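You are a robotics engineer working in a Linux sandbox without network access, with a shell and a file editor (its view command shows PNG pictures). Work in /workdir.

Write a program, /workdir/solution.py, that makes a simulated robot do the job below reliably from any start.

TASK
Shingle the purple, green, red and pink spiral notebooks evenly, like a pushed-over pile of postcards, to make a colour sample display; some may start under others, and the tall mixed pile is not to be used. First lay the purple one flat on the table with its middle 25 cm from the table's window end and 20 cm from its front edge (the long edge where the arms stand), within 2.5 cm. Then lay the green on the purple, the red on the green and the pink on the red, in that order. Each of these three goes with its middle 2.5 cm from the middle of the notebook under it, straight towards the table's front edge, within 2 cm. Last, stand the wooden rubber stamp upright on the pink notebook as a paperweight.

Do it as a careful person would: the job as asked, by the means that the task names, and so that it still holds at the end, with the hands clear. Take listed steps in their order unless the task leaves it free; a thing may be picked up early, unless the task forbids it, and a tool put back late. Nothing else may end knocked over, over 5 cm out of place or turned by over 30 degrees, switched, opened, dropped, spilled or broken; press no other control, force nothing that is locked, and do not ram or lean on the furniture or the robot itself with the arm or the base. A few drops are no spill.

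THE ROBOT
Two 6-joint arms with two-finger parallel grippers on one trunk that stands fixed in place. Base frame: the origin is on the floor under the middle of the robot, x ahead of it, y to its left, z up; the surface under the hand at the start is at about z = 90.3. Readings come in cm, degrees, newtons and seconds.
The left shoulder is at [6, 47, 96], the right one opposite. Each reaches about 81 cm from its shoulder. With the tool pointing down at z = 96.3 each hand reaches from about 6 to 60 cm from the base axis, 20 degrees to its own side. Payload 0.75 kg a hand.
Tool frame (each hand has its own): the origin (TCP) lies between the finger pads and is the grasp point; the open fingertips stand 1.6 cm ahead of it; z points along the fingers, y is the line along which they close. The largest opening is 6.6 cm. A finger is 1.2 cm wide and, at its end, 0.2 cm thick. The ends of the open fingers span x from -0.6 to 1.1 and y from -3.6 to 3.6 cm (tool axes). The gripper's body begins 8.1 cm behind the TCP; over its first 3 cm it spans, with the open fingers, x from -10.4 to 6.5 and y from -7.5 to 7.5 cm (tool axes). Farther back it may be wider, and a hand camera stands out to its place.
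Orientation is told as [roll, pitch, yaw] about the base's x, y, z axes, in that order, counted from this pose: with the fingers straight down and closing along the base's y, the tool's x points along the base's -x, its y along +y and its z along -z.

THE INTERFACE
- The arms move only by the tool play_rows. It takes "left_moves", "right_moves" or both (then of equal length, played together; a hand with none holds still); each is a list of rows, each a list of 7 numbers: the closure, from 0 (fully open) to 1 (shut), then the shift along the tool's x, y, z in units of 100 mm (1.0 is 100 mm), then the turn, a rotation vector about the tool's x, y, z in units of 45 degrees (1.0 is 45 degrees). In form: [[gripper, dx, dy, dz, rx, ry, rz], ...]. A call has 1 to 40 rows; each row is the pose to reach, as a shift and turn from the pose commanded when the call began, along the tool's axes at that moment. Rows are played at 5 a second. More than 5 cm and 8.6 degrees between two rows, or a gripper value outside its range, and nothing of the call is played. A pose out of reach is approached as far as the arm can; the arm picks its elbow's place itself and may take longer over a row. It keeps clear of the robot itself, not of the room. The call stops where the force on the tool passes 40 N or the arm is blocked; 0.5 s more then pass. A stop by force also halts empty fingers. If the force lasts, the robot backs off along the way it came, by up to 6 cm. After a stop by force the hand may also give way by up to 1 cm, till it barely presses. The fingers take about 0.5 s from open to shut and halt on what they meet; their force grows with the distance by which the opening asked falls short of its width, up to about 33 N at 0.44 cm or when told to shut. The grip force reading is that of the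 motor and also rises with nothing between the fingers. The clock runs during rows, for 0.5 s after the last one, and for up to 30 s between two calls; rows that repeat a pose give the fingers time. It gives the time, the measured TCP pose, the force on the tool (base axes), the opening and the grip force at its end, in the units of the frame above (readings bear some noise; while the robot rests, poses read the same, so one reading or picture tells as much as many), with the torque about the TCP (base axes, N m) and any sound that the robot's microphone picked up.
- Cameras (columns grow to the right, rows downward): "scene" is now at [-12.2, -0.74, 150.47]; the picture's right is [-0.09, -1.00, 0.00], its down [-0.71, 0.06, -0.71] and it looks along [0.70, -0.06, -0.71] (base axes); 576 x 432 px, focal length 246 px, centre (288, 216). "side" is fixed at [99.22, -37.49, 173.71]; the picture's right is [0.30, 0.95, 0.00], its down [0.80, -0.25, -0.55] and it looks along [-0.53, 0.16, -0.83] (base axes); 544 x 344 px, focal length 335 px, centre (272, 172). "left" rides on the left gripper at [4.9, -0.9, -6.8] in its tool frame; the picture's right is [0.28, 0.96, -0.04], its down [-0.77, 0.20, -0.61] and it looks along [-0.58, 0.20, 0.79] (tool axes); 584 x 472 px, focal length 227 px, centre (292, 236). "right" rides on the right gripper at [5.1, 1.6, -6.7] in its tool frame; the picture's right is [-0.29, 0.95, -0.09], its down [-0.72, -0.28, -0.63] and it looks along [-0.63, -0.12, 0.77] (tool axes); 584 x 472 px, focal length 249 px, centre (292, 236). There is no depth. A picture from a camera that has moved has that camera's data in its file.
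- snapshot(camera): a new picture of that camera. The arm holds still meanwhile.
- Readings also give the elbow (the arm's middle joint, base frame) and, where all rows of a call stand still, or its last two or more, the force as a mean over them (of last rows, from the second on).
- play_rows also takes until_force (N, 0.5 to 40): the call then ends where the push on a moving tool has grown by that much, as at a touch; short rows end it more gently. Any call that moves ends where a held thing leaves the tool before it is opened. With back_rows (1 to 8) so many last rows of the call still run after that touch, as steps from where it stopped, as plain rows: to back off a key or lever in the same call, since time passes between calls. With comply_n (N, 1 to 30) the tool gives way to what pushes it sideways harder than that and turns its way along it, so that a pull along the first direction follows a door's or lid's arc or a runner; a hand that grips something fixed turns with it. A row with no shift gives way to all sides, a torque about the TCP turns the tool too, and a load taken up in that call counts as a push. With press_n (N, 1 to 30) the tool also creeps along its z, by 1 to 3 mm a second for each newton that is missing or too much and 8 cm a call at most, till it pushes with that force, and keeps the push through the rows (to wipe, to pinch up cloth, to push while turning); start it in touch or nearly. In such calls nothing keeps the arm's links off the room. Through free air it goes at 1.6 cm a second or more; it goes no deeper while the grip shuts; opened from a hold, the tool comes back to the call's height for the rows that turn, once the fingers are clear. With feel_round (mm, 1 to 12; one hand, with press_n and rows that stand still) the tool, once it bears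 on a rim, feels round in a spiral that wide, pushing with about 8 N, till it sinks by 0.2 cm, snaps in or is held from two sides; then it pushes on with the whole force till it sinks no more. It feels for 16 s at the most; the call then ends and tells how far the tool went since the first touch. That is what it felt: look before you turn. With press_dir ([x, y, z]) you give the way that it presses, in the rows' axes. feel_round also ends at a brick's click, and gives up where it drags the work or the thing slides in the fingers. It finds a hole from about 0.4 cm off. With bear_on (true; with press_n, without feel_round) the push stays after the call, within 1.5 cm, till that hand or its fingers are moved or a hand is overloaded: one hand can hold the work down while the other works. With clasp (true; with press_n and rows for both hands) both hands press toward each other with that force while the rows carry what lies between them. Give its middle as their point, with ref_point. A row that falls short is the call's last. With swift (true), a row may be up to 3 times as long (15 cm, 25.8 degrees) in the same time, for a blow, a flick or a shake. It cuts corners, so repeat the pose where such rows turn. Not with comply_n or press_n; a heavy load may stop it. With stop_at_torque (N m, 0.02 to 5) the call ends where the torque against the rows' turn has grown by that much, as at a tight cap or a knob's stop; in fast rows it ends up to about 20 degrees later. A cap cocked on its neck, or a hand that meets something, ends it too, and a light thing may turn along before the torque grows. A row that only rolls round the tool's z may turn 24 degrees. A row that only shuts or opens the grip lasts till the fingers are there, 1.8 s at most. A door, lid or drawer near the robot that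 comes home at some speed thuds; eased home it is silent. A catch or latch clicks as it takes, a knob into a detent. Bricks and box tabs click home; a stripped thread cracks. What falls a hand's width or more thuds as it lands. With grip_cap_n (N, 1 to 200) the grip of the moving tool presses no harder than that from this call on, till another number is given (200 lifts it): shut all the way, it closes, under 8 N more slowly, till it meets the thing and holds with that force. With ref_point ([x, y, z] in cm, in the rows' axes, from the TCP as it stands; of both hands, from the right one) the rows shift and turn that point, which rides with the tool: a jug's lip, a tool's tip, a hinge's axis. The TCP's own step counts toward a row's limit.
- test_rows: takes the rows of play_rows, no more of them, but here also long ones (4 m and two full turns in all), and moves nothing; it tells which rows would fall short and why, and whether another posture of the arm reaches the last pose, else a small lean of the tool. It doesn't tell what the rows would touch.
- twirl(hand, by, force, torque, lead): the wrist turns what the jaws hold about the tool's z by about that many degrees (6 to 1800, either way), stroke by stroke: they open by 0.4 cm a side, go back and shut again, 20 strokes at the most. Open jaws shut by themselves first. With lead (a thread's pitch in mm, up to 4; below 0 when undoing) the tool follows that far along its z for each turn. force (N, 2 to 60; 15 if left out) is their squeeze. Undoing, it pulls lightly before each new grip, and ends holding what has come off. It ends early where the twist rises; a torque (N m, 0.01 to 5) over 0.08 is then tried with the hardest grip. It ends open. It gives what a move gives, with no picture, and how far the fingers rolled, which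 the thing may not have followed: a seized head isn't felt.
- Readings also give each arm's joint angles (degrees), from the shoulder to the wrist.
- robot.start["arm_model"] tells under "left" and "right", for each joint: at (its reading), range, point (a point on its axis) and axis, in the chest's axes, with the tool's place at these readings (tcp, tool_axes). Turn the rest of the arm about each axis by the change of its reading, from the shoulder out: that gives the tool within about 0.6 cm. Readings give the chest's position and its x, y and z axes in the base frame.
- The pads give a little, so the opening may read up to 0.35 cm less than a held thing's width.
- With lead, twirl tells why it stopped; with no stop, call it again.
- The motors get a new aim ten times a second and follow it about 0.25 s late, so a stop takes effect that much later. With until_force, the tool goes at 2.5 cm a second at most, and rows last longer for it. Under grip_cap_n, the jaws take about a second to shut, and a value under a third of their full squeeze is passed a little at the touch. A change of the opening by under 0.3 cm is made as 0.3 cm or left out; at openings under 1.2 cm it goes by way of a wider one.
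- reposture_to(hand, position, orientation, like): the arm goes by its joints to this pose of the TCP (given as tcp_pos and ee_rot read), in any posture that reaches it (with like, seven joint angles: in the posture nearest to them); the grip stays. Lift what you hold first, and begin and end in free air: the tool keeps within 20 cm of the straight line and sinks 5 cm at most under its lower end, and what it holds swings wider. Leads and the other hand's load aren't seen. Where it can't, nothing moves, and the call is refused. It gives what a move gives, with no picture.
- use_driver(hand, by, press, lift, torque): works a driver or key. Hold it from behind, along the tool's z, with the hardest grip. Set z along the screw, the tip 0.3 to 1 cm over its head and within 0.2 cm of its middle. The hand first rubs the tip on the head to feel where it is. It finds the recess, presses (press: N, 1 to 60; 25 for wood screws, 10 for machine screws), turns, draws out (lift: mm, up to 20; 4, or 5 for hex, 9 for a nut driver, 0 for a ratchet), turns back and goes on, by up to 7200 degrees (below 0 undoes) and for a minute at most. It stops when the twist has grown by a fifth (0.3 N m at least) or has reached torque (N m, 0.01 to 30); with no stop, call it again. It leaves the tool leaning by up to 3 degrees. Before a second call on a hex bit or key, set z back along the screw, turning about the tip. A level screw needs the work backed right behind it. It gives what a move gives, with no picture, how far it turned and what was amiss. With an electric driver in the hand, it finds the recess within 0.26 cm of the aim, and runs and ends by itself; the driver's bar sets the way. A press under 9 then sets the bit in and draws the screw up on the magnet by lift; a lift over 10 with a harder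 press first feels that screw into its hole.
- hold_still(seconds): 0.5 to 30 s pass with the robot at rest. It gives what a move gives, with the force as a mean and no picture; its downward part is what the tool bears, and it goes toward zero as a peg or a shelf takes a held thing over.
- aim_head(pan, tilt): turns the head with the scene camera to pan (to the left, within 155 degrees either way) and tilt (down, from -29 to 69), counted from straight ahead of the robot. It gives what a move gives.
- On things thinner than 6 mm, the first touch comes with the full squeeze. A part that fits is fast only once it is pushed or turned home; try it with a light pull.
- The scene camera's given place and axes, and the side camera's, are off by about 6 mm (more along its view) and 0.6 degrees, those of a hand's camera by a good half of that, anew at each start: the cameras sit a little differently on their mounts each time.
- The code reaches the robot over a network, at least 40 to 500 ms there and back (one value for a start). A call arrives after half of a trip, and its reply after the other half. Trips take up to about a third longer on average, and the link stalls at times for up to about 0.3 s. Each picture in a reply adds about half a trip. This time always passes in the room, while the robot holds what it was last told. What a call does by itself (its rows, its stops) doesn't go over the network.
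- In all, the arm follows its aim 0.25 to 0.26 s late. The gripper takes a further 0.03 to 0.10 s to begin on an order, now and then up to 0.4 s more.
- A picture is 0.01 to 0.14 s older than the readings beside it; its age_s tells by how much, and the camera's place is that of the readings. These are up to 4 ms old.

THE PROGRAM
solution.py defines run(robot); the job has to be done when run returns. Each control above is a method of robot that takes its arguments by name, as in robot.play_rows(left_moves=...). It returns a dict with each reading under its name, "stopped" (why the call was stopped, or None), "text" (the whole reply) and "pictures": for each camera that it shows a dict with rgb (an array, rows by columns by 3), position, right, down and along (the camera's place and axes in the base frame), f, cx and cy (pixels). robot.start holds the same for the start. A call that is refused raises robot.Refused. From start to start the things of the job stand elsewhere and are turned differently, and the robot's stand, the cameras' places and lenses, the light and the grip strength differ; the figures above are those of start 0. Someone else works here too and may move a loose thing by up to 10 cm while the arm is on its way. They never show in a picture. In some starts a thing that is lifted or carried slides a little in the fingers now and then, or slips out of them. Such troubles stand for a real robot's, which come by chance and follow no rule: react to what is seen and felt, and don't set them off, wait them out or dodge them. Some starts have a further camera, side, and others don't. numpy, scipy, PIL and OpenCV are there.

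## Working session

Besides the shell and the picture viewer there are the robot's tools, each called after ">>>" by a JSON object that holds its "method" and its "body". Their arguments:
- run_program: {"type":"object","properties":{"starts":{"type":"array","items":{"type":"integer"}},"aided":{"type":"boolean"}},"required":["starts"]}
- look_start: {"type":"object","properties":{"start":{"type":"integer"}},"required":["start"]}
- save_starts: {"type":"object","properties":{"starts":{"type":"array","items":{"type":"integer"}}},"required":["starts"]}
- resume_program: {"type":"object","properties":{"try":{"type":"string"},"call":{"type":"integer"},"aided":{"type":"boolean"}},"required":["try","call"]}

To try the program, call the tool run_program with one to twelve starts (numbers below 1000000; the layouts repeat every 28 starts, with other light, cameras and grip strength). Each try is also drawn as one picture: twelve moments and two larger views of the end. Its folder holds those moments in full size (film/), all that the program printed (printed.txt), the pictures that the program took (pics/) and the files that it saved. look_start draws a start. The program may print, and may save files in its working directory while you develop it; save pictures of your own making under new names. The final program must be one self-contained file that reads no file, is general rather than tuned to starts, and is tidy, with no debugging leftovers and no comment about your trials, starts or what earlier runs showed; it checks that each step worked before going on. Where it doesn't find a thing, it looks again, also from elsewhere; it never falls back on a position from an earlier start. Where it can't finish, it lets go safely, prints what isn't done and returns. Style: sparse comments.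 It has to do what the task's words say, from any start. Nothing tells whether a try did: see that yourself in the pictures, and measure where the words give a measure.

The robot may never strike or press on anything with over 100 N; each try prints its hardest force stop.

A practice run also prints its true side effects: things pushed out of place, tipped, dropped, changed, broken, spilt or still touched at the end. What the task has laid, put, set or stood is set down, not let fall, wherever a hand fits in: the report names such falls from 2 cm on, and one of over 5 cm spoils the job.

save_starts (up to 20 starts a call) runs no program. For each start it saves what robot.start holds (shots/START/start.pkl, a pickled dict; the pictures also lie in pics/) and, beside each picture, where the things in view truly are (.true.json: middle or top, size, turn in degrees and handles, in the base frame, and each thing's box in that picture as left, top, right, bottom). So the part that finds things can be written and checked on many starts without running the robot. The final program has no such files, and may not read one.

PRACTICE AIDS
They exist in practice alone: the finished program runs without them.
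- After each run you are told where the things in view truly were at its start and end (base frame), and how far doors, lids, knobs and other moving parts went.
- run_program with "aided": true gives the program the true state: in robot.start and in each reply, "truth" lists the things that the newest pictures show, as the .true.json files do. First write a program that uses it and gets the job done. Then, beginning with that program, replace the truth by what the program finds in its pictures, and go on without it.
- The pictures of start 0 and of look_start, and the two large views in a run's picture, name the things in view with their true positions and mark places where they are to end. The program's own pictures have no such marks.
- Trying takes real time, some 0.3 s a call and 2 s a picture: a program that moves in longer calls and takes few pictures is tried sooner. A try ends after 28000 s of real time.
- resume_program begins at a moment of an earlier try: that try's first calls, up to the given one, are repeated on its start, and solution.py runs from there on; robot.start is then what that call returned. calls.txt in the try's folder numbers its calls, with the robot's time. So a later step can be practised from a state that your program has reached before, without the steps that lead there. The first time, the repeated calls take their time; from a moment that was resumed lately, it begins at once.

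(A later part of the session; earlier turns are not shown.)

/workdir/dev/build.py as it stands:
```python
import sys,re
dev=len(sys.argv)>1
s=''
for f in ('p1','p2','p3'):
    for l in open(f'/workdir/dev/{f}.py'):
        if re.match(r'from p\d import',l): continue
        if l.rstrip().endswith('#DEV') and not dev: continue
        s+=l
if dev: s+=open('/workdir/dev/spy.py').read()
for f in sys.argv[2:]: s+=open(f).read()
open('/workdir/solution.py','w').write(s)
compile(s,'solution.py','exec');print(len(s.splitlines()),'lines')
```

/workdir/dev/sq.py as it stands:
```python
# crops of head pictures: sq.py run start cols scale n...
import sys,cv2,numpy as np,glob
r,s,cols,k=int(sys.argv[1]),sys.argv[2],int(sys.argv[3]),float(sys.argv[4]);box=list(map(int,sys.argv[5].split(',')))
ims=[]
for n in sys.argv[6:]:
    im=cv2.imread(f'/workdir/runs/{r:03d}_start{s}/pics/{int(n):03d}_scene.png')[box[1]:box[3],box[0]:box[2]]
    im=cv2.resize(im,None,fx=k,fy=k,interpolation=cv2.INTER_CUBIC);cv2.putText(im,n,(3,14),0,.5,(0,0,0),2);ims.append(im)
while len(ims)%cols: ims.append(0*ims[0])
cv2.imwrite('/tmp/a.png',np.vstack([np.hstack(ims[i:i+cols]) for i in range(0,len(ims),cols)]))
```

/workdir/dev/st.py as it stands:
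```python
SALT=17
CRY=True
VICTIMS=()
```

>>> {"method": "run_program", "body": {"starts": [526,527,528,529,530,531,532,533,534,535]}}

```text
start 526: the program ran to its end; ended at 1702 s after 1253 calls; force stops 0; side effects: none; picture: runs/039_start526/film.png
truly, at the start (base frame, cm): spiral notebook middle [35.7, -20.5, 91.6], turned -90.0 degrees; packing table window end top [51.6, -7.2, 90.5], turned -90.0 degrees; spiral notebook middle [37.2, -20.5, 90.8], turned -90.0 degrees; spiral notebook middle [35.5, 6.5, 91.6], turned -90.0 degrees; spiral notebook middle [37.0, 6.8, 90.8], turned -90.0 degrees; rubber stamp middle [63.7, -27.8, 94.4], turned -153.0 degrees; notebook cover middle [35.5, 6.7, 92.0], turned to -0.0 degrees (shut 0.0, open 185.0); notebook cover middle [37.0, 6.7, 91.2], turned to -0.0 degrees (shut 0.0, open 185.0); notebook cover middle [35.7, -20.3, 92.0], turned to -0.0 degrees (shut 0.0, open 185.0); notebook cover middle [37.2, -20.3, 91.2], turned to -0.0 degrees (shut 0.0, open 185.0); tape end middle [35.2, -53.8, 101.0], its own corners [[30.9, -52.6, 99.3], [30.9, -55.0, 99.3], [39.5, -55.0, 103.0], [39.5, -52.6, 103.0]], 100% lying open; tape reel middle [40.6, -53.8, 97.8], turned to 0.1 degrees (shut 0.0, open 360.0); tape dispenser middle [38.6, -53.8, 95.1], turned -90.0 degrees; wire nippers middle [57.7, -44.9, 91.0], turned -64.0 degrees; nipper handle middle [58.2, -49.0, 91.0], turned to -0.0 degrees (shut 0.0, open 16.0); ink pad middle [71.2, 6.1, 91.3], turned -108.0 degrees
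truly, at the end (base frame, cm): spiral notebook middle [42.8, -7.2, 90.8], turned -90.0 degrees; packing table window end top [51.6, -7.2, 90.5], turned -90.0 degrees; spiral notebook middle [40.8, -7.7, 91.6], turned -79.0 degrees; spiral notebook middle [27.3, -4.5, 90.8], turned -117.0 degrees; spiral notebook middle [29.3, 6.7, 90.8], turned -91.0 degrees; rubber stamp middle [63.7, -27.8, 94.4], turned -153.0 degrees; tape end middle [35.2, -53.8, 101.0], its own corners [[30.9, -52.6, 99.3], [30.9, -55.0, 99.3], [39.5, -55.0, 103.0], [39.5, -52.6, 103.0]], 100% lying open; tape reel middle [40.6, -53.8, 97.8], turned to 0.1 degrees (shut 0.0, open 360.0); tape dispenser middle [38.6, -53.8, 95.1], turned -90.0 degrees; wire nippers middle [57.7, -44.9, 91.0], turned -64.0 degrees; nipper handle middle [58.2, -49.0, 91.0], turned to -0.0 degrees (shut 0.0, open 16.0); notebook cover middle [61.6, -56.5, 95.2], turned to -0.0 degrees (shut 0.0, open 185.0); spiral notebook middle [61.6, -56.3, 94.8], turned -83.0 degrees; notebook cover middle [61.5, -57.0, 94.4], turned to -0.0 degrees (shut 0.0, open 185.0); spiral notebook middle [61.5, -57.1, 94.0], turned -83.0 degrees; notebook cover middle [61.5, -56.8, 93.6], turned to -0.0 degrees (shut 0.0, open 185.0)
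truly, parts that move: notebook cover turns from 0 (shut) to 185 (open) degrees: -0 at the start, -0 to -0 on the way, -0 at the end; notebook cover turns from 0 (shut) to 185 (open) degrees: -0 at the start, -0 to -0 on the way, -0 at the end; notebook cover turns from 0 (shut) to 185 (open) degrees: -0 at the start, -0 to -0 on the way, -0 at the end; notebook cover turns from 0 (shut) to 185 (open) degrees: -0 at the start, -0 to -0 on the way, -0 at the end; tape reel turns from 0 (shut) to 360 (open) degrees: 0.1 at the start, 0.1 to 0.1 on the way, 0.1 at the end; nipper handle turns from 0 (shut) to 16 (open) degrees: -0 at the start, -0 to -0 on the way, -0 at the end; notebook cover turns from 0 (shut) to 185 (open) degrees: -0 at the start, -0 to -0 on the way, -0 at the end; notebook cover turns from 0 (shut) to 185 (open) degrees: -0 at the start, -0 to -0 on the way, -0 at the end
Setback: the pinch missed the red notebook
Not done: laying the red notebook, laying the pink notebook, standing the stamp on top.

start 527: the program ran to its end; ended at 404 s after 229 calls; force stops 0; side effects: none; picture: runs/039_start527/film.png
truly, at the start (base frame, cm): spiral notebook middle [41.9, -29.0, 91.2], turned -90.0 degrees; packing table window end top [57.8, -15.7, 90.1], turned -90.0 degrees; spiral notebook middle [43.4, -29.0, 90.4], turned -90.0 degrees; spiral notebook middle [41.7, -2.0, 91.2], turned -90.0 degrees; spiral notebook middle [43.2, -1.6, 90.4], turned -90.0 degrees; rubber stamp middle [67.1, -24.8, 94.0], turned 138.0 degrees; notebook cover middle [41.9, -28.8, 91.6], turned to -0.0 degrees (shut 0.0, open 185.0); notebook cover middle [43.4, -28.8, 90.8], turned to -0.0 degrees (shut 0.0, open 185.0); notebook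 cover middle [41.7, -1.8, 91.6], turned to -0.0 degrees (shut 0.0, open 185.0); notebook cover middle [43.2, -1.8, 90.8], turned to -0.0 degrees (shut 0.0, open 185.0); tape reel middle [46.8, -62.2, 97.4], turned to 0.1 degrees (shut 0.0, open 360.0); tape dispenser middle [44.8, -62.2, 94.7], turned -90.0 degrees; wire nippers middle [62.0, -55.3, 90.6], turned -79.0 degrees; nipper handle middle [61.4, -59.4, 90.6], turned to -0.0 degrees (shut 0.0, open 16.0); spiral notebook middle [67.9, -64.8, 94.4], turned -83.0 degrees; notebook cover middle [67.9, -65.0, 94.8], turned to -0.0 degrees (shut 0.0, open 185.0)
truly, at the end (base frame, cm): spiral notebook middle [50.1, -16.6, 90.4], turned -87.0 degrees; packing table window end top [57.8, -15.7, 90.1], turned -90.0 degrees; spiral notebook middle [48.0, -16.9, 91.2], turned -85.0 degrees; spiral notebook middle [45.3, -17.3, 92.0], turned -87.0 degrees; spiral notebook middle [42.6, -16.8, 92.8], turned -86.0 degrees; rubber stamp middle [44.7, -17.5, 97.2], turned 156.0 degrees; tape reel middle [46.8, -62.2, 97.4], turned to 0.1 degrees (shut 0.0, open 360.0); tape dispenser middle [44.8, -62.2, 94.7], turned -90.0 degrees; notebook cover middle [42.6, -17.0, 93.2], turned to -0.0 degrees (shut 0.0, open 185.0); notebook cover middle [45.3, -17.1, 92.4], turned to -0.0 degrees (shut 0.0, open 185.0); notebook cover middle [48.0, -16.8, 91.6], turned to -0.0 degrees (shut 0.0, open 185.0); notebook cover middle [50.1, -16.4, 90.8], turned to -0.0 degrees (shut 0.0, open 185.0); wire nippers middle [62.0, -55.3, 90.6], turned -79.0 degrees; nipper handle middle [61.4, -59.4, 90.6], turned to -0.0 degrees (shut 0.0, open 16.0)
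truly, parts that move: notebook cover turns from 0 (shut) to 185 (open) degrees: -0 at the start, -0 to -0 on the way, -0 at the end; notebook cover turns from 0 (shut) to 185 (open) degrees: -0 at the start, -0 to -0 on the way, -0 at the end; notebook cover turns from 0 (shut) to 185 (open) degrees: -0 at the start, -0 to -0 on the way, -0 at the end; notebook cover turns from 0 (shut) to 185 (open) degrees: -0 at the start, -0 to -0 on the way, -0 at the end; tape reel turns from 0 (shut) to 360 (open) degrees: 0.1 at the start, 0.1 to 0.1 on the way, 0.1 at the end; nipper handle turns from 0 (shut) to 16 (open) degrees: -0 at the start, -0 to -0 on the way, -0 at the end; notebook cover turns from 0 (shut) to 185 (open) degrees: -0 at the start, -0 to -0 on the way, -0 at the end; notebook cover turns from 0 (shut) to 185 (open) degrees: -0 at the start, -0 to -0 on the way, -0 at the end
Done.

start 528: the program ran to its end; ended at 331 s after 220 calls; force stops 0; side effects: none; picture: runs/039_start528/film.png
truly, at the start (base frame, cm): spiral notebook middle [36.9, -27.6, 91.0], turned -97.0 degrees; packing table window end top [54.3, -16.4, 89.9], turned -97.0 degrees; spiral notebook middle [38.4, -27.8, 90.2], turned -97.0 degrees; spiral notebook middle [40.1, -0.8, 91.0], turned -97.0 degrees; spiral notebook middle [41.6, -0.6, 90.2], turned -97.0 degrees; rubber stamp middle [57.5, -39.1, 93.8], turned -24.0 degrees; notebook cover middle [40.1, -0.6, 91.4], turned to -0.0 degrees (shut 0.0, open 185.0); notebook cover middle [41.6, -0.8, 90.6], turned to -0.0 degrees (shut 0.0, open 185.0); notebook cover middle [36.9, -27.4, 91.4], turned to -0.0 degrees (shut 0.0, open 185.0); notebook cover middle [38.4, -27.6, 90.6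], turned to -0.0 degrees (shut 0.0, open 185.0); tape end middle [32.3, -60.5, 100.4], its own corners [[28.1, -58.8, 98.7], [27.8, -61.2, 98.7], [36.4, -62.3, 102.4], [36.7, -59.9, 102.4]], 100% lying open; tape reel middle [37.7, -61.2, 97.2], turned to 0.1 degrees (shut 0.0, open 360.0); tape dispenser middle [35.7, -61.0, 94.5], turned -97.0 degrees; wire nippers middle [57.8, -49.4, 90.4], turned -98.0 degrees; nipper handle middle [55.9, -53.1, 90.4], turned to -0.0 degrees (shut 0.0, open 16.0); ink pad middle [68.5, -11.7, 90.7], turned -64.0 degrees
truly, at the end (base frame, cm): spiral notebook middle [46.6, -15.8, 90.2], turned -95.0 degrees; packing table window end top [54.3, -16.4, 89.9], turned -97.0 degrees; spiral notebook middle [44.8, -16.0, 91.0], turned -94.0 degrees; spiral notebook middle [42.5, -16.1, 91.8], turned -94.0 degrees; spiral notebook middle [40.3, -15.7, 92.6], turned -93.0 degrees; rubber stamp middle [41.3, -16.1, 97.0], turned 8.0 degrees; tape end middle [32.3, -60.5, 100.4], its own corners [[28.1, -58.8, 98.7], [27.8, -61.2, 98.7], [36.4, -62.3, 102.4], [36.7, -59.9, 102.4]], 100% lying open; tape reel middle [37.7, -61.2, 97.2], turned to 0.1 degrees (shut 0.0, open 360.0); tape dispenser middle [35.7, -61.0, 94.5], turned -97.0 degrees; wire nippers middle [57.8, -49.4, 90.4], turned -98.0 degrees; nipper handle middle [55.9, -53.1, 90.4], turned to -0.0 degrees (shut 0.0, open 16.0); notebook cover middle [40.3, -15.8, 93.0], turned to -0.0 degrees (shut 0.0, open 185.0); notebook cover middle [42.5, -15.9, 92.2], turned to -0.0 degrees (shut 0.0, open 185.0); notebook cover middle [44.8, -15.8, 91.4], turned to -0.0 degrees (shut 0.0, open 185.0); notebook cover middle [58.2, -66.5, 94.6], turned to -0.0 degrees (shut 0.0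, open 185.0); spiral notebook middle [58.2, -66.3, 94.2], turned -90.0 degrees
truly, parts that move: notebook cover turns from 0 (shut) to 185 (open) degrees: -0 at the start, -0 to -0 on the way, -0 at the end; notebook cover turns from 0 (shut) to 185 (open) degrees: -0 at the start, -0 to -0 on the way, -0 at the end; notebook cover turns from 0 (shut) to 185 (open) degrees: -0 at the start, -0 to -0 on the way, -0 at the end; notebook cover turns from 0 (shut) to 185 (open) degrees: -0 at the start, -0 to -0 on the way, -0 at the end; tape reel turns from 0 (shut) to 360 (open) degrees: 0.1 at the start, 0.1 to 0.1 on the way, 0.1 at the end; nipper handle turns from 0 (shut) to 16 (open) degrees: -0 at the start, -0 to -0 on the way, -0 at the end; notebook cover turns from 0 (shut) to 185 (open) degrees: -0 at the start, -0 to -0 on the way, -0 at the end; notebook cover turns from 0 (shut) to 185 (open) degrees: -0 at the start, -0 to -0 on the way, -0 at the end
Done.

start 529: the program ran to its end; ended at 442 s after 252 calls; force stops 0; side effects: none; picture: runs/039_start529/film.png
truly, at the start (base frame, cm): spiral notebook middle [34.3, -11.6, 91.8], turned -89.0 degrees; packing table window end top [50.1, 1.8, 90.7], turned -89.0 degrees; spiral notebook middle [35.8, -11.5, 91.0], turned -89.0 degrees; spiral notebook middle [33.9, 15.4, 91.8], turned -89.0 degrees; spiral notebook middle [35.4, 15.8, 91.0], turned -89.0 degrees; rubber stamp middle [55.2, -20.3, 94.6], turned -160.0 degrees; notebook cover middle [34.3, -11.4, 92.2], turned to -0.0 degrees (shut 0.0, open 185.0); notebook cover middle [33.9, 15.6, 92.2], turned to -0.0 degrees (shut 0.0, open 185.0); notebook cover middle [35.8, -11.4, 91.4], turned to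 -0.0 degrees (shut 0.0, open 185.0); notebook cover middle [35.4, 15.6, 91.4], turned to -0.0 degrees (shut 0.0, open 185.0); tape end middle [34.1, -44.8, 101.3], its own corners [[29.7, -43.6, 99.6], [29.7, -46.0, 99.6], [38.4, -46.0, 103.2], [38.3, -43.6, 103.2]], 100% lying open; tape reel middle [39.4, -44.8, 98.0], turned to 0.1 degrees (shut 0.0, open 360.0); tape dispenser middle [37.4, -44.8, 95.3], turned -90.0 degrees; wire nippers middle [55.3, -34.6, 91.2], turned -127.0 degrees; nipper handle middle [51.8, -36.9, 91.2], turned to -0.0 degrees (shut 0.0, open 16.0); ink pad middle [65.8, 13.6, 91.5], turned -107.0 degrees
truly, at the end (base frame, cm): spiral notebook middle [41.6, 2.0, 91.0], turned -88.0 degrees; packing table window end top [50.1, 1.8, 90.7], turned -89.0 degrees; spiral notebook middle [39.5, 2.1, 91.8], turned -89.0 degrees; spiral notebook middle [37.6, 2.4, 92.6], turned -94.0 degrees; spiral notebook middle [35.4, 3.0, 93.4], turned -92.0 degrees; rubber stamp middle [36.3, 2.8, 97.8], turned -129.0 degrees; tape end middle [34.1, -44.8, 101.3], its own corners [[29.7, -43.6, 99.6], [29.7, -46.0, 99.6], [38.4, -46.0, 103.2], [38.3, -43.6, 103.2]], 100% lying open; tape reel middle [39.4, -44.8, 98.0], turned to 0.1 degrees (shut 0.0, open 360.0); tape dispenser middle [37.4, -44.8, 95.3], turned -90.0 degrees; nipper handle middle [51.8, -36.9, 91.2], turned to -0.0 degrees (shut 0.0, open 16.0); wire nippers middle [55.3, -34.6, 91.2], turned -127.0 degrees; wrapping film sheet middle [36.5, -68.7, 90.8], its own corners [[24.2, -51.6, 90.8], [23.2, -85.0, 90.8], [48.8, -85.8, 90.8], [49.8, -52.4, 90.8]], 100% lying open; wrapping film sheet middle [36.6, -68.8, 90.7], its own corners [[24.2, -51.8, 90.7], [23.4, -85.2, 90.7],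 [49.0, -85.8, 90.7], [49.8, -52.4, 90.7]], 100% lying open; wrapping film sheet middle [36.7, -69.0, 90.7], its own corners [[24.2, -52.1, 90.7], [23.6, -85.5, 90.7], [49.2, -85.9, 90.7], [49.8, -52.5, 90.7]], 100% lying open; notebook cover middle [58.7, -53.9, 96.2], turned to -0.0 degrees (shut 0.0, open 185.0); notebook cover middle [60.5, -47.4, 95.4], turned to -0.0 degrees (shut 0.0, open 185.0)
truly, parts that move: notebook cover turns from 0 (shut) to 185 (open) degrees: -0 at the start, -0 to -0 on the way, -0 at the end; notebook cover turns from 0 (shut) to 185 (open) degrees: -0 at the start, -0 to -0 on the way, -0 at the end; notebook cover turns from 0 (shut) to 185 (open) degrees: -0 at the start, -0 to -0 on the way, -0 at the end; notebook cover turns from 0 (shut) to 185 (open) degrees: -0 at the start, -0 to -0 on the way, -0 at the end; tape reel turns from 0 (shut) to 360 (open) degrees: 0.1 at the start, 0.1 to 0.1 on the way, 0.1 at the end; nipper handle turns from 0 (shut) to 16 (open) degrees: -0 at the start, -0 to -0 on the way, -0 at the end; notebook cover turns from 0 (shut) to 185 (open) degrees: -0 at the start, -0 to -0 on the way, -0 at the end; notebook cover turns from 0 (shut) to 185 (open) degrees: -0 at the start, -0 to -0 on the way, -0 at the end
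Done.

start 530: the program ran to its end; ended at 351 s after 239 calls; force stops 0; side effects: none; picture: runs/039_start530/film.png
truly, at the start (base frame, cm): spiral notebook middle [36.4, -22.7, 91.1], turned -88.0 degrees; packing table window end top [52.0, -9.0, 90.0], turned -88.0 degrees; spiral notebook middle [37.9, -22.7, 90.3], turned -88.0 degrees; spiral notebook middle [35.5, 4.2, 91.1], turned -88.0 degrees; spiral notebook middle [37.0, 4.6, 90.3], turned -88.0 degrees; rubber stamp middle [52.4, -22.5, 93.9], turned 175.0 degrees; notebook cover middle [35.5, 4.4, 91.5], turned to -0.0 degrees (shut 0.0, open 185.0); notebook cover middle [37.0, 4.5, 90.7], turned to -0.0 degrees (shut 0.0, open 185.0); notebook cover middle [36.4, -22.6, 91.5], turned to -0.0 degrees (shut 0.0, open 185.0); notebook cover middle [37.9, -22.5, 90.7], turned to -0.0 degrees (shut 0.0, open 185.0); tape end middle [36.9, -56.0, 100.5], its own corners [[32.5, -54.9, 98.8], [32.5, -57.3, 98.8], [41.2, -57.1, 102.5], [41.1, -54.7, 102.5]], 100% lying open; tape reel middle [42.3, -55.8, 97.3], turned to 0.1 degrees (shut 0.0, open 360.0); tape dispenser middle [40.3, -55.9, 94.6], turned -88.0 degrees; marker pen middle [66.3, -15.9, 90.9], turned -37.0 degrees; nipper handle middle [56.1, -46.5, 90.5], turned to -0.0 degrees (shut 0.0, open 16.0)
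truly, at the end (base frame, cm): spiral notebook middle [43.7, -9.5, 90.3], turned -88.0 degrees; packing table window end top [52.0, -9.0, 90.0], turned -88.0 degrees; spiral notebook middle [41.4, -9.7, 91.1], turned -86.0 degrees; spiral notebook middle [38.8, -10.0, 91.9], turned -87.0 degrees; spiral notebook middle [36.5, -10.0, 92.7], turned -86.0 degrees; rubber stamp middle [38.9, -10.4, 97.1], turned -165.0 degrees; tape end middle [36.9, -56.0, 100.5], its own corners [[32.5, -54.9, 98.8], [32.5, -57.3, 98.8], [41.2, -57.1, 102.5], [41.1, -54.7, 102.5]], 100% lying open; tape reel middle [42.3, -55.8, 97.3], turned to 0.1 degrees (shut 0.0, open 360.0); tape dispenser middle [40.3, -55.9, 94.6], turned -88.0 degrees; nipper handle middle [56.1, -46.5, 90.5], turned to -0.0 degrees (shut 0.0, open 16.0); notebook cover middle [36.5, -10.2, 93.1], turned to -0.0 degrees (shut 0.0, open 185.0); wire nippers middle [59.9, -44.8, 90.5], turned -138.0 degrees; notebook cover middle [38.8, -9.9, 92.3], turned to -0.0 degrees (shut 0.0, open 185.0); notebook cover middle [41.4, -9.6, 91.5], turned to -0.0 degrees (shut 0.0, open 185.0); notebook cover middle [43.7, -9.3, 90.7], turned to -0.0 degrees (shut 0.0, open 185.0); notebook cover middle [63.4, -58.0, 94.7], turned to -0.0 degrees (shut 0.0, open 185.0)
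truly, parts that move: notebook cover turns from 0 (shut) to 185 (open) degrees: -0 at the start, -0 to -0 on the way, -0 at the end; notebook cover turns from 0 (shut) to 185 (open) degrees: -0 at the start, -0 to -0 on the way, -0 at the end; notebook cover turns from 0 (shut) to 185 (open) degrees: -0 at the start, -0 to -0 on the way, -0 at the end; notebook cover turns from 0 (shut) to 185 (open) degrees: -0 at the start, -0 to -0 on the way, -0 at the end; tape reel turns from 0 (shut) to 360 (open) degrees: 0.1 at the start, 0.1 to 0.1 on the way, 0.1 at the end; nipper handle turns from 0 (shut) to 16 (open) degrees: -0 at the start, -0 to -0 on the way, -0 at the end; notebook cover turns from 0 (shut) to 185 (open) degrees: -0 at the start, -0 to -0 on the way, -0 at the end; notebook cover turns from 0 (shut) to 185 (open) degrees: -0 at the start, -0 to -0 on the way, -0 at the end
Done.

start 531: the program ran to its end; ended at 430 s after 248 calls; force stops 0; side effects: none; picture: runs/039_start531/film.png
truly, at the start (base frame, cm): spiral notebook middle [39.0, -21.3, 91.2], turned -84.0 degrees; packing table window end top [53.6, -6.6, 90.1], turned -84.0 degrees; spiral notebook middle [40.5, -21.2, 90.4], turned -84.0 degrees; spiral notebook middle [36.4, 5.6, 91.2], turned -84.0 degrees; spiral notebook middle [37.8, 6.1, 90.4], turned -84.0 degrees; rubber stamp middle [54.5, -21.1, 94.0], turned 83.0 degrees; notebook cover middle [39.0, -21.1, 91.6], turned to -0.0 degrees (shut 0.0, open 185.0); notebook cover middle [40.5, -21.0, 90.8], turned to -0.0 degrees (shut 0.0, open 185.0); notebook cover middle [36.4, 5.7, 91.6], turned to -0.0 degrees (shut 0.0, open 185.0); notebook cover middle [37.8, 5.9, 90.8], turned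 to -0.0 degrees (shut 0.0, open 185.0); tape end middle [41.6, -54.5, 100.6], its own corners [[37.1, -53.7, 98.9], [37.3, -56.1, 98.9], [45.9, -55.3, 102.6], [45.7, -52.9, 102.6]], 100% lying open; tape reel middle [46.9, -54.0, 97.4], turned to 0.1 degrees (shut 0.0, open 360.0); tape dispenser middle [44.9, -54.2, 94.7], turned -85.0 degrees; marker pen middle [71.6, -13.2, 91.0], turned -72.0 degrees; wire nippers middle [70.9, -40.1, 90.6], turned -78.0 degrees; nipper handle middle [70.4, -44.3, 90.6], turned to -0.0 degrees (shut 0.0, open 16.0)
truly, at the end (base frame, cm): spiral notebook middle [45.8, -7.4, 90.4], turned -84.0 degrees; packing table window end top [53.6, -6.6, 90.1], turned -84.0 degrees; spiral notebook middle [44.4, -7.9, 91.2], turned -83.0 degrees; spiral notebook middle [42.2, -8.3, 92.0], turned -83.0 degrees; spiral notebook middle [40.3, -8.1, 92.8], turned -83.0 degrees; rubber stamp middle [41.2, -8.5, 97.2], turned 102.0 degrees; tape reel middle [46.9, -54.0, 97.4], turned to 0.1 degrees (shut 0.0, open 360.0); tape dispenser middle [44.9, -54.2, 94.7], turned -85.0 degrees; notebook cover middle [40.4, -8.3, 93.2], turned to -0.0 degrees (shut 0.0, open 185.0); notebook cover middle [42.2, -8.1, 92.4], turned to -0.0 degrees (shut 0.0, open 185.0); notebook cover middle [44.4, -7.7, 91.6], turned to -0.0 degrees (shut 0.0, open 185.0); notebook cover middle [45.8, -7.2, 90.8], turned to -0.0 degrees (shut 0.0, open 185.0)
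truly, parts that move: notebook cover turns from 0 (shut) to 185 (open) degrees: -0 at the start, -0 to -0 on the way, -0 at the end; notebook cover turns from 0 (shut) to 185 (open) degrees: -0 at the start, -0 to -0 on the way, -0 at the end; notebook cover turns from 0 (shut) to 185 (open) degrees: -0 at the start, -0 to -0 on the way, -0 at the end; notebook cover turns from 0 (shut) to 185 (open) degrees: -0 at the start, -0 to -0 on the way, -0 at the end; tape reel turns from 0 (shut) to 360 (open) degrees: 0.1 at the start, 0.1 to 0.1 on the way, 0.1 at the end; nipper handle turns from 0 (shut) to 16 (open) degrees: -0 at the start, -0 to -0 on the way, -0 at the end; notebook cover turns from 0 (shut) to 185 (open) degrees: -0 at the start, -0 to -0 on the way, -0 at the end; notebook cover turns from 0 (shut) to 185 (open) degrees: -0 at the start, -0 to -0 on the way, -0 at the end
Done.

start 532: the program ran to its end; ended at 324 s after 234 calls; force stops 0; side effects: none; picture: runs/039_start532/film.png
truly, at the start (base frame, cm): spiral notebook middle [39.7, -28.6, 91.5], turned -91.0 degrees; packing table window end top [55.8, -15.6, 90.3], turned -91.0 degrees; spiral notebook middle [41.2, -28.7, 90.7], turned -91.0 degrees; spiral notebook middle [40.0, -1.6, 91.5], turned -91.0 degrees; spiral notebook middle [41.5, -1.3, 90.7], turned -91.0 degrees; rubber stamp middle [63.3, -20.6, 94.2], turned -87.0 degrees; notebook cover middle [40.0, -1.5, 91.9], turned to -0.0 degrees (shut 0.0, open 185.0); notebook cover middle [41.5, -1.5, 91.1], turned to -0.0 degrees (shut 0.0, open 185.0); notebook cover middle [39.7, -28.5, 91.9], turned to -0.0 degrees (shut 0.0, open 185.0); notebook cover middle [41.2, -28.5, 91.1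], turned to -0.0 degrees (shut 0.0, open 185.0); tape end middle [38.7, -61.9, 100.9], its own corners [[34.3, -60.6, 99.2], [34.3, -63.0, 99.2], [43.0, -63.1, 102.9], [43.0, -60.7, 102.9]], 100% lying open; tape reel middle [44.0, -62.0, 97.7], turned to 0.1 degrees (shut 0.0, open 360.0); tape dispenser middle [42.0, -61.9, 94.9], turned -91.0 degrees; wire nippers middle [61.8, -48.1, 90.8], turned -94.0 degrees; nipper handle middle [60.2, -51.9, 90.8], turned to -0.0 degrees (shut 0.0, open 16.0)
truly, at the end (base frame, cm): spiral notebook middle [47.9, -15.1, 90.7], turned -89.0 degrees; packing table window end top [55.8, -15.6, 90.3], turned -91.0 degrees; spiral notebook middle [46.6, -15.1, 91.5], turned -89.0 degrees; spiral notebook middle [44.3, -15.2, 92.3], turned -89.0 degrees; spiral notebook middle [41.6, -14.9, 93.1], turned -89.0 degrees; rubber stamp middle [42.5, -15.6, 97.4], turned -72.0 degrees; tape end middle [38.7, -61.9, 100.9], its own corners [[34.3, -60.6, 99.2], [34.3, -63.0, 99.2], [43.0, -63.1, 102.9], [43.0, -60.7, 102.9]], 100% lying open; tape reel middle [44.0, -62.0, 97.7], turned to 0.1 degrees (shut 0.0, open 360.0); tape dispenser middle [42.0, -61.9, 94.9], turned -91.0 degrees; notebook cover middle [41.6, -15.1, 93.5], turned to -0.0 degrees (shut 0.0, open 185.0); notebook cover middle [44.3, -15.0, 92.7], turned to -0.0 degrees (shut 0.0, open 185.0); notebook cover middle [46.6, -14.9, 91.9], turned to -0.0 degrees (shut 0.0, open 185.0); wire nippers middle [61.8, -48.1, 90.8], turned -94.0 degrees; nipper handle middle [60.2, -51.9, 90.8], turned to -0.0 degrees (shut 0.0, open 16.0); notebook cover middle [47.9, -14.9, 91.1], turned to -0.0 degrees (shut 0.0, open 185.0)
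truly, parts that move: notebook cover turns from 0 (shut) to 185 (open) degrees: -0 at the start, -0 to -0 on the way, -0 at the end; notebook cover turns from 0 (shut) to 185 (open) degrees: -0 at the start, -0 to -0 on the way, -0 at the end; notebook cover turns from 0 (shut) to 185 (open) degrees: -0 at the start, -0 to -0 on the way, -0 at the end; notebook cover turns from 0 (shut) to 185 (open) degrees: -0 at the start, -0 to -0 on the way, -0 at the end; tape reel turns from 0 (shut) to 360 (open) degrees: 0.1 at the start, 0.1 to 0.1 on the way, 0.1 at the end; nipper handle turns from 0 (shut) to 16 (open) degrees: -0 at the start, -0 to -0 on the way, -0 at the end; notebook cover turns from 0 (shut) to 185 (open) degrees: -0 at the start, -0 to -0 on the way, -0 at the end; notebook cover turns from 0 (shut) to 185 (open) degrees: -0 at the start, -0 to -0 on the way, -0 at the end
Done.

start 533: the program ran to its end; ended at 351 s after 245 calls; force stops 0; side effects: none; picture: runs/039_start533/film.png
truly, at the start (base frame, cm): spiral notebook middle [38.4, -21.7, 91.6], turned -88.0 degrees; packing table window end top [54.0, -8.1, 90.5], turned -88.0 degrees; spiral notebook middle [39.9, -21.7, 90.8], turned -88.0 degrees; spiral notebook middle [37.6, 5.3, 91.6], turned -88.0 degrees; spiral notebook middle [39.1, 5.7, 90.8], turned -88.0 degrees; rubber stamp middle [58.8, -10.6, 94.4], turned -28.0 degrees; notebook cover middle [37.6, 5.4, 92.0], turned to -0.0 degrees (shut 0.0, open 185.0); notebook cover middle [39.1, 5.5, 91.2], turned to -0.0 degrees (shut 0.0, open 185.0); notebook cover middle [38.4, -21.5, 92.0], turned to -0.0 degrees (shut 0.0, open 185.0); notebook cover middle [39.9, -21.5, 91.2], turned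 to -0.0 degrees (shut 0.0, open 185.0); tape end middle [38.6, -55.0, 101.0], its own corners [[34.2, -53.9, 99.3], [34.3, -56.3, 99.3], [43.0, -56.1, 103.0], [42.9, -53.7, 103.0]], 100% lying open; tape reel middle [44.0, -54.9, 97.8], turned to 0.1 degrees (shut 0.0, open 360.0); tape dispenser middle [42.0, -54.9, 95.1], turned -89.0 degrees; nipper handle middle [61.8, -42.8, 91.0], turned to -0.0 degrees (shut 0.0, open 16.0); wire nippers middle [64.9, -40.0, 91.0], turned -119.0 degrees
truly, at the end (base frame, cm): spiral notebook middle [46.3, -8.9, 90.8], turned -86.0 degrees; packing table window end top [54.0, -8.1, 90.5], turned -88.0 degrees; spiral notebook middle [44.3, -9.5, 91.6], turned -86.0 degrees; spiral notebook middle [41.8, -9.7, 92.4], turned -85.0 degrees; spiral notebook middle [39.5, -9.7, 93.2], turned -86.0 degrees; rubber stamp middle [41.2, -9.9, 97.5], turned -16.0 degrees; tape end middle [38.6, -55.0, 101.0], its own corners [[34.2, -53.9, 99.3], [34.3, -56.3, 99.3], [43.0, -56.1, 103.0], [42.9, -53.7, 103.0]], 100% lying open; tape reel middle [44.0, -54.9, 97.8], turned to 0.1 degrees (shut 0.0, open 360.0); tape dispenser middle [42.0, -54.9, 95.1], turned -89.0 degrees; nipper handle middle [61.8, -42.8, 91.0], turned to -0.0 degrees (shut 0.0, open 16.0); notebook cover middle [39.5, -9.8, 93.6], turned to -0.0 degrees (shut 0.0, open 185.0); notebook cover middle [41.8, -9.5, 92.8], turned to -0.0 degrees (shut 0.0, open 185.0); wire nippers middle [64.9, -40.0, 91.0], turned -119.0 degrees; notebook cover middle [44.3, -9.3, 92.0], turned to -0.0 degrees (shut 0.0, open 185.0); notebook cover middle [65.1, -57.1, 95.2], turned to -0.0 degrees (shut 0.0, open 185.0); spiral notebook middle [65.1, -57.0, 94.8], turned -82.0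 degrees
truly, parts that move: notebook cover turns from 0 (shut) to 185 (open) degrees: -0 at the start, -0 to -0 on the way, -0 at the end; notebook cover turns from 0 (shut) to 185 (open) degrees: -0 at the start, -0 to -0 on the way, -0 at the end; notebook cover turns from 0 (shut) to 185 (open) degrees: -0 at the start, -0 to -0 on the way, -0 at the end; notebook cover turns from 0 (shut) to 185 (open) degrees: -0 at the start, -0 to -0 on the way, -0 at the end; tape reel turns from 0 (shut) to 360 (open) degrees: 0.1 at the start, 0.1 to 0.1 on the way, 0.1 at the end; nipper handle turns from 0 (shut) to 16 (open) degrees: -0 at the start, -0 to -0 on the way, -0 at the end; notebook cover turns from 0 (shut) to 185 (open) degrees: -0 at the start, -0 to -0 on the way, -0 at the end; notebook cover turns from 0 (shut) to 185 (open) degrees: -0 at the start, -0 to -0 on the way, -0 at the end
Done.

start 534: the program ran to its end; ended at 368 s after 223 calls; force stops 0; side effects: none; picture: runs/039_start534/film.png
truly, at the start (base frame, cm): spiral notebook middle [34.7, -21.6, 91.6], turned -92.0 degrees; packing table window end top [51.1, -9.0, 90.4], turned -92.0 degrees; spiral notebook middle [36.2, -21.7, 90.8], turned -92.0 degrees; spiral notebook middle [35.7, 5.4, 91.6], turned -92.0 degrees; spiral notebook middle [37.2, 5.7, 90.8], turned -92.0 degrees; rubber stamp middle [60.8, -31.5, 94.3], turned -70.0 degrees; notebook cover middle [34.7, -21.4, 92.0], turned to -0.0 degrees (shut 0.0, open 185.0); notebook cover middle [36.2, -21.5, 91.2], turned to -0.0 degrees (shut 0.0, open 185.0); notebook cover middle [35.7, 5.6, 92.0], turned to -0.0 degrees (shut 0.0, open 185.0); notebook cover middle [37.2, 5.5, 91.2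], turned to -0.0 degrees (shut 0.0, open 185.0); nipper handle middle [53.3, -44.0, 90.9], turned to -0.0 degrees (shut 0.0, open 16.0); wire nippers middle [56.9, -42.0, 90.9], turned -132.0 degrees; tape reel middle [38.1, -55.0, 97.8], turned to 0.1 degrees (shut 0.0, open 360.0); tape dispenser middle [36.1, -54.9, 95.0], turned -92.0 degrees; marker pen middle [75.2, -24.1, 91.3], turned -42.0 degrees; spiral notebook middle [59.0, -58.5, 94.8], turned -86.0 degrees
truly, at the end (base frame, cm): spiral notebook middle [43.2, -9.3, 90.8], turned -92.0 degrees; packing table window end top [51.1, -9.0, 90.4], turned -92.0 degrees; spiral notebook middle [41.0, -9.4, 91.6], turned -91.0 degrees; spiral notebook middle [38.2, -9.4, 92.4], turned -92.0 degrees; spiral notebook middle [35.5, -8.9, 93.2], turned -91.0 degrees; rubber stamp middle [37.9, -9.2, 97.5], turned -36.0 degrees; tape end middle [32.7, -54.8, 101.0], its own corners [[28.4, -53.4, 99.3], [28.3, -55.8, 99.3], [37.0, -56.2, 103.0], [37.1, -53.8, 103.0]], 100% lying open; tape reel middle [38.1, -55.0, 97.8], turned to 0.1 degrees (shut 0.0, open 360.0); tape dispenser middle [36.1, -54.9, 95.0], turned -92.0 degrees; nipper handle middle [53.3, -44.0, 90.9], turned to -0.0 degrees (shut 0.0, open 16.0); wire nippers middle [56.9, -42.0, 90.9], turned -132.0 degrees; notebook cover middle [59.0, -58.7, 95.2], turned to -0.0 degrees (shut 0.0, open 185.0); spiral notebook middle [59.0, -58.5, 94.8], turned -86.0 degrees; notebook cover middle [58.8, -59.2, 94.4], turned to -0.0 degrees (shut 0.0, open 185.0); spiral notebook middle [58.8, -59.3, 94.0], turned -85.0 degrees; notebook cover middle [58.8, -59.0, 93.6], turned to -0.0 degrees (shut 0.0, open 185.0)
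truly, parts that move: notebook cover turns from 0 (shut) to 185 (open) degrees: -0 at the start, -0 to -0 on the way, -0 at the end; notebook cover turns from 0 (shut) to 185 (open) degrees: -0 at the start, -0 to -0 on the way, -0 at the end; notebook cover turns from 0 (shut) to 185 (open) degrees: -0 at the start, -0 to -0 on the way, -0 at the end; notebook cover turns from 0 (shut) to 185 (open) degrees: -0 at the start, -0 to -0 on the way, -0 at the end; nipper handle turns from 0 (shut) to 16 (open) degrees: -0 at the start, -0 to -0 on the way, -0 at the end; tape reel turns from 0 (shut) to 360 (open) degrees: 0.1 at the start, 0.1 to 0.1 on the way, 0.1 at the end; notebook cover turns from 0 (shut) to 185 (open) degrees: -0 at the start, -0 to -0 on the way, -0 at the end; notebook cover turns from 0 (shut) to 185 (open) degrees: -0 at the start, -0 to -0 on the way, -0 at the end
Done.

start 535: the program ran to its end; ended at 390 s after 255 calls; force stops 0; side effects: none; picture: runs/039_start535/film.png
truly, at the start (base frame, cm): spiral notebook middle [35.1, -28.2, 90.9], turned -92.0 degrees; packing table window end top [51.6, -15.7, 89.7], turned -92.0 degrees; spiral notebook middle [36.6, -28.2, 90.1], turned -92.0 degrees; spiral notebook middle [36.2, -1.2, 90.9], turned -92.0 degrees; spiral notebook middle [37.7, -0.9, 90.1], turned -92.0 degrees; rubber stamp middle [56.4, -21.2, 93.6], turned -64.0 degrees; notebook cover middle [35.1, -28.0, 91.3], turned to -0.0 degrees (shut 0.0, open 185.0); notebook cover middle [36.6, -28.1, 90.5], turned to -0.0 degrees (shut 0.0, open 185.0); tape end middle [33.1, -61.4, 100.3], its own corners [[28.8, -60.0, 98.6], [28.7, -62.4, 98.6], [37.3, -62.8, 102.3], [37.4, -60.4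, 102.3]], 100% lying open; tape reel middle [38.5, -61.6, 97.1], turned to 0.1 degrees (shut 0.0, open 360.0); tape dispenser middle [36.5, -61.5, 94.3], turned -93.0 degrees; wire nippers middle [55.7, -52.2, 90.2], turned -110.0 degrees; nipper handle middle [53.1, -55.4, 90.2], turned to -0.0 degrees (shut 0.0, open 16.0); notebook cover middle [36.2, -1.0, 91.3], turned to -0.0 degrees (shut 0.0, open 185.0); notebook cover middle [37.7, -1.1, 90.5], turned to -0.0 degrees (shut 0.0, open 185.0)
truly, at the end (base frame, cm): spiral notebook middle [44.1, -16.1, 90.1], turned -89.0 degrees; packing table window end top [51.6, -15.7, 89.7], turned -92.0 degrees; spiral notebook middle [42.2, -16.6, 90.9], turned -89.0 degrees; spiral notebook middle [39.9, -16.6, 91.7], turned -89.0 degrees; spiral notebook middle [37.2, -16.2, 92.4], turned -87.0 degrees; rubber stamp middle [39.0, -16.5, 96.8], turned -47.0 degrees; tape end middle [33.1, -61.4, 100.3], its own corners [[28.8, -60.0, 98.6], [28.7, -62.4, 98.6], [37.3, -62.8, 102.3], [37.4, -60.4, 102.3]], 100% lying open; tape reel middle [38.5, -61.6, 97.1], turned to 0.1 degrees (shut 0.0, open 360.0); tape dispenser middle [36.5, -61.5, 94.3], turned -93.0 degrees; nipper handle middle [53.1, -55.4, 90.2], turned to -0.0 degrees (shut 0.0, open 16.0); notebook cover middle [37.2, -16.4, 92.8], turned to -0.0 degrees (shut 0.0, open 185.0); wire nippers middle [55.7, -52.2, 90.2], turned -110.0 degrees; notebook cover middle [39.9, -16.4, 92.1], turned to -0.0 degrees (shut 0.0, open 185.0); notebook cover middle [42.2, -16.4, 91.3], turned to -0.0 degrees (shut 0.0, open 185.0); notebook cover middle [44.1, -15.9, 90.5], turned to -0.0 degrees (shut 0.0, open 185.0); notebook cover middle [59.4, -65.3, 94.4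], turned to -0.0 degrees (shut 0.0, open 185.0)
truly, parts that move: notebook cover turns from 0 (shut) to 185 (open) degrees: -0 at the start, -0 to -0 on the way, -0 at the end; notebook cover turns from 0 (shut) to 185 (open) degrees: -0 at the start, -0 to -0 on the way, -0 at the end; tape reel turns from 0 (shut) to 360 (open) degrees: 0.1 at the start, 0.1 to 0.1 on the way, 0.1 at the end; nipper handle turns from 0 (shut) to 16 (open) degrees: -0 at the start, -0 to -0 on the way, -0 at the end; notebook cover turns from 0 (shut) to 185 (open) degrees: -0 at the start, -0 to -0 on the way, -0 at the end; notebook cover turns from 0 (shut) to 185 (open) degrees: -0 at the start, -0 to -0 on the way, -0 at the end; notebook cover turns from 0 (shut) to 185 (open) degrees: -0 at the start, -0 to -0 on the way, -0 at the end; notebook cover turns from 0 (shut) to 185 (open) degrees: -0 at the start, -0 to -0 on the way, -0 at the end
Done.
```

```bash
cd /workdir/dev; L=$(ls ../runs/039_start526/pics | grep scene.png | sed 's/_scene.png//' | sort -n); echo $L | cut -c1-600; python3 sq.py 39 526 6 2.0 175,170,305,290 $(echo "$L" | sed -n '15,62p' | awk 'NR%2==1' | sed 's/^0*//')
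```

```text
000 005 006 011 014 023 028 039 044 053 058 074 090 099 103 118 123 133 140 144 151 155 163 167 178 182 199 240 245 249 277 300 328 352 380 386 390 418 426 430 457 463 467 492 498 502 528 537 541 563 569 573 599 608 612 637 643 647 670 676 680 702 708 712 737 742 746 772 778 782 808 814 818 842 848 852 873 879 883 908 914 918 942 948 952 977 983 987 1012 1021 1025 1052 1058 1062 1086 1095 1099 1122 1131 1135 1161 1169 1173 1199 1205 1209 1236 1245 1249 1275 1282
```

View /tmp/a.png

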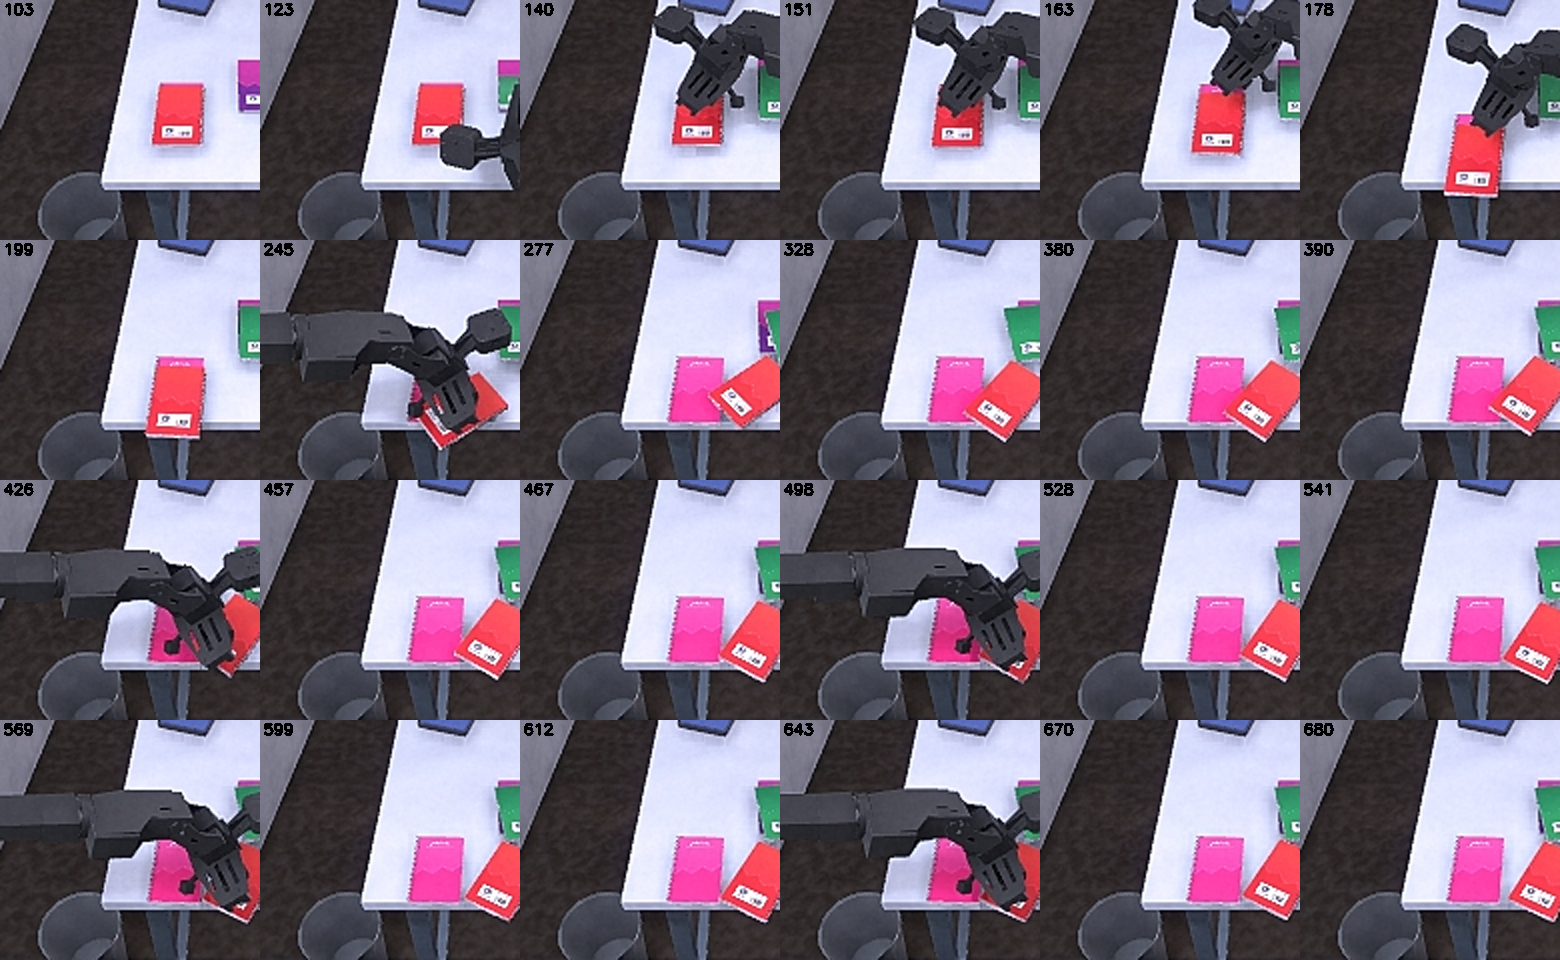

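```bash
cd /workdir/dev; printf 'MOST_STEPS=17\n' > st.py; python3 build.py dev st.py
```

```text
1381 lines
```

>>> {"method": "run_program", "body": {"starts": [526], "aided": true}}

```text
start 526: the program ran to its end; ended at 338 s after 227 calls; force stops 0; side effects: none; picture: runs/040_start526/film.png
truly, at the start (base frame, cm): spiral notebook middle [35.7, -20.5, 91.6], turned -90.0 degrees; packing table window end top [51.6, -7.2, 90.5], turned -90.0 degrees; spiral notebook middle [37.2, -20.5, 90.8], turned -90.0 degrees; spiral notebook middle [35.5, 6.5, 91.6], turned -90.0 degrees; spiral notebook middle [37.0, 6.8, 90.8], turned -90.0 degrees; rubber stamp middle [63.7, -27.8, 94.4], turned -153.0 degrees; notebook cover middle [35.5, 6.7, 92.0], turned to -0.0 degrees (shut 0.0, open 185.0); notebook cover middle [37.0, 6.7, 91.2], turned to -0.0 degrees (shut 0.0, open 185.0); notebook cover middle [35.7, -20.3, 92.0], turned to -0.0 degrees (shut 0.0, open 185.0); notebook cover middle [37.2, -20.3, 91.2], turned to -0.0 degrees (shut 0.0, open 185.0); tape end middle [35.2, -53.8, 101.0], its own corners [[30.9, -52.6, 99.3], [30.9, -55.0, 99.3], [39.5, -55.0, 103.0], [39.5, -52.6, 103.0]], 100% lying open; tape reel middle [40.6, -53.8, 97.8], turned to 0.1 degrees (shut 0.0, open 360.0); tape dispenser middle [38.6, -53.8, 95.1], turned -90.0 degrees; wire nippers middle [57.7, -44.9, 91.0], turned -64.0 degrees; nipper handle middle [58.2, -49.0, 91.0], turned to -0.0 degrees (shut 0.0, open 16.0); ink pad middle [71.2, 6.1, 91.3], turned -108.0 degrees
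truly, at the end (base frame, cm): spiral notebook middle [43.0, -7.0, 90.8], turned -90.0 degrees; packing table window end top [51.6, -7.2, 90.5], turned -90.0 degrees; spiral notebook middle [40.7, -7.1, 91.6], turned -93.0 degrees; spiral notebook middle [38.0, -6.9, 92.4], turned -89.0 degrees; spiral notebook middle [35.6, -6.6, 93.2], turned -88.0 degrees; rubber stamp middle [38.1, -6.8, 97.6], turned -121.0 degrees; tape end middle [35.2, -53.8, 101.0], its own corners [[30.9, -52.6, 99.3], [30.9, -55.0, 99.3], [39.5, -55.0, 103.0], [39.5, -52.6, 103.0]], 100% lying open; tape reel middle [40.6, -53.8, 97.8], turned to 0.1 degrees (shut 0.0, open 360.0); tape dispenser middle [38.6, -53.8, 95.1], turned -90.0 degrees; wire nippers middle [57.7, -44.9, 91.0], turned -64.0 degrees; nipper handle middle [58.2, -49.0, 91.0], turned to -0.0 degrees (shut 0.0, open 16.0); notebook cover middle [61.6, -56.5, 95.2], turned to -0.0 degrees (shut 0.0, open 185.0); spiral notebook middle [61.6, -56.3, 94.8], turned -83.0 degrees; notebook cover middle [61.5, -57.0, 94.4], turned to -0.0 degrees (shut 0.0, open 185.0); spiral notebook middle [61.5, -57.1, 94.0], turned -83.0 degrees; notebook cover middle [61.5, -56.8, 93.6], turned to -0.0 degrees (shut 0.0, open 185.0)
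truly, parts that move: notebook cover turns from 0 (shut) to 185 (open) degrees: -0 at the start, -0 to -0 on the way, -0 at the end; notebook cover turns from 0 (shut) to 185 (open) degrees: -0 at the start, -0 to -0 on the way, -0 at the end; notebook cover turns from 0 (shut) to 185 (open) degrees: -0 at the start, -0 to -0 on the way, -0 at the end; notebook cover turns from 0 (shut) to 185 (open) degrees: -0 at the start, -0 to -0 on the way, -0 at the end; tape reel turns from 0 (shut) to 360 (open) degrees: 0.1 at the start, 0.1 to 0.1 on the way, 0.1 at the end; nipper handle turns from 0 (shut) to 16 (open) degrees: -0 at the start, -0 to -0 on the way, -0 at the end; notebook cover turns from 0 (shut) to 185 (open) degrees: -0 at the start, -0 to -0 on the way, -0 at the end; notebook cover turns from 0 (shut) to 185 (open) degrees: -0 at the start, -0 to -0 on the way, -0 at the end
Done.
```

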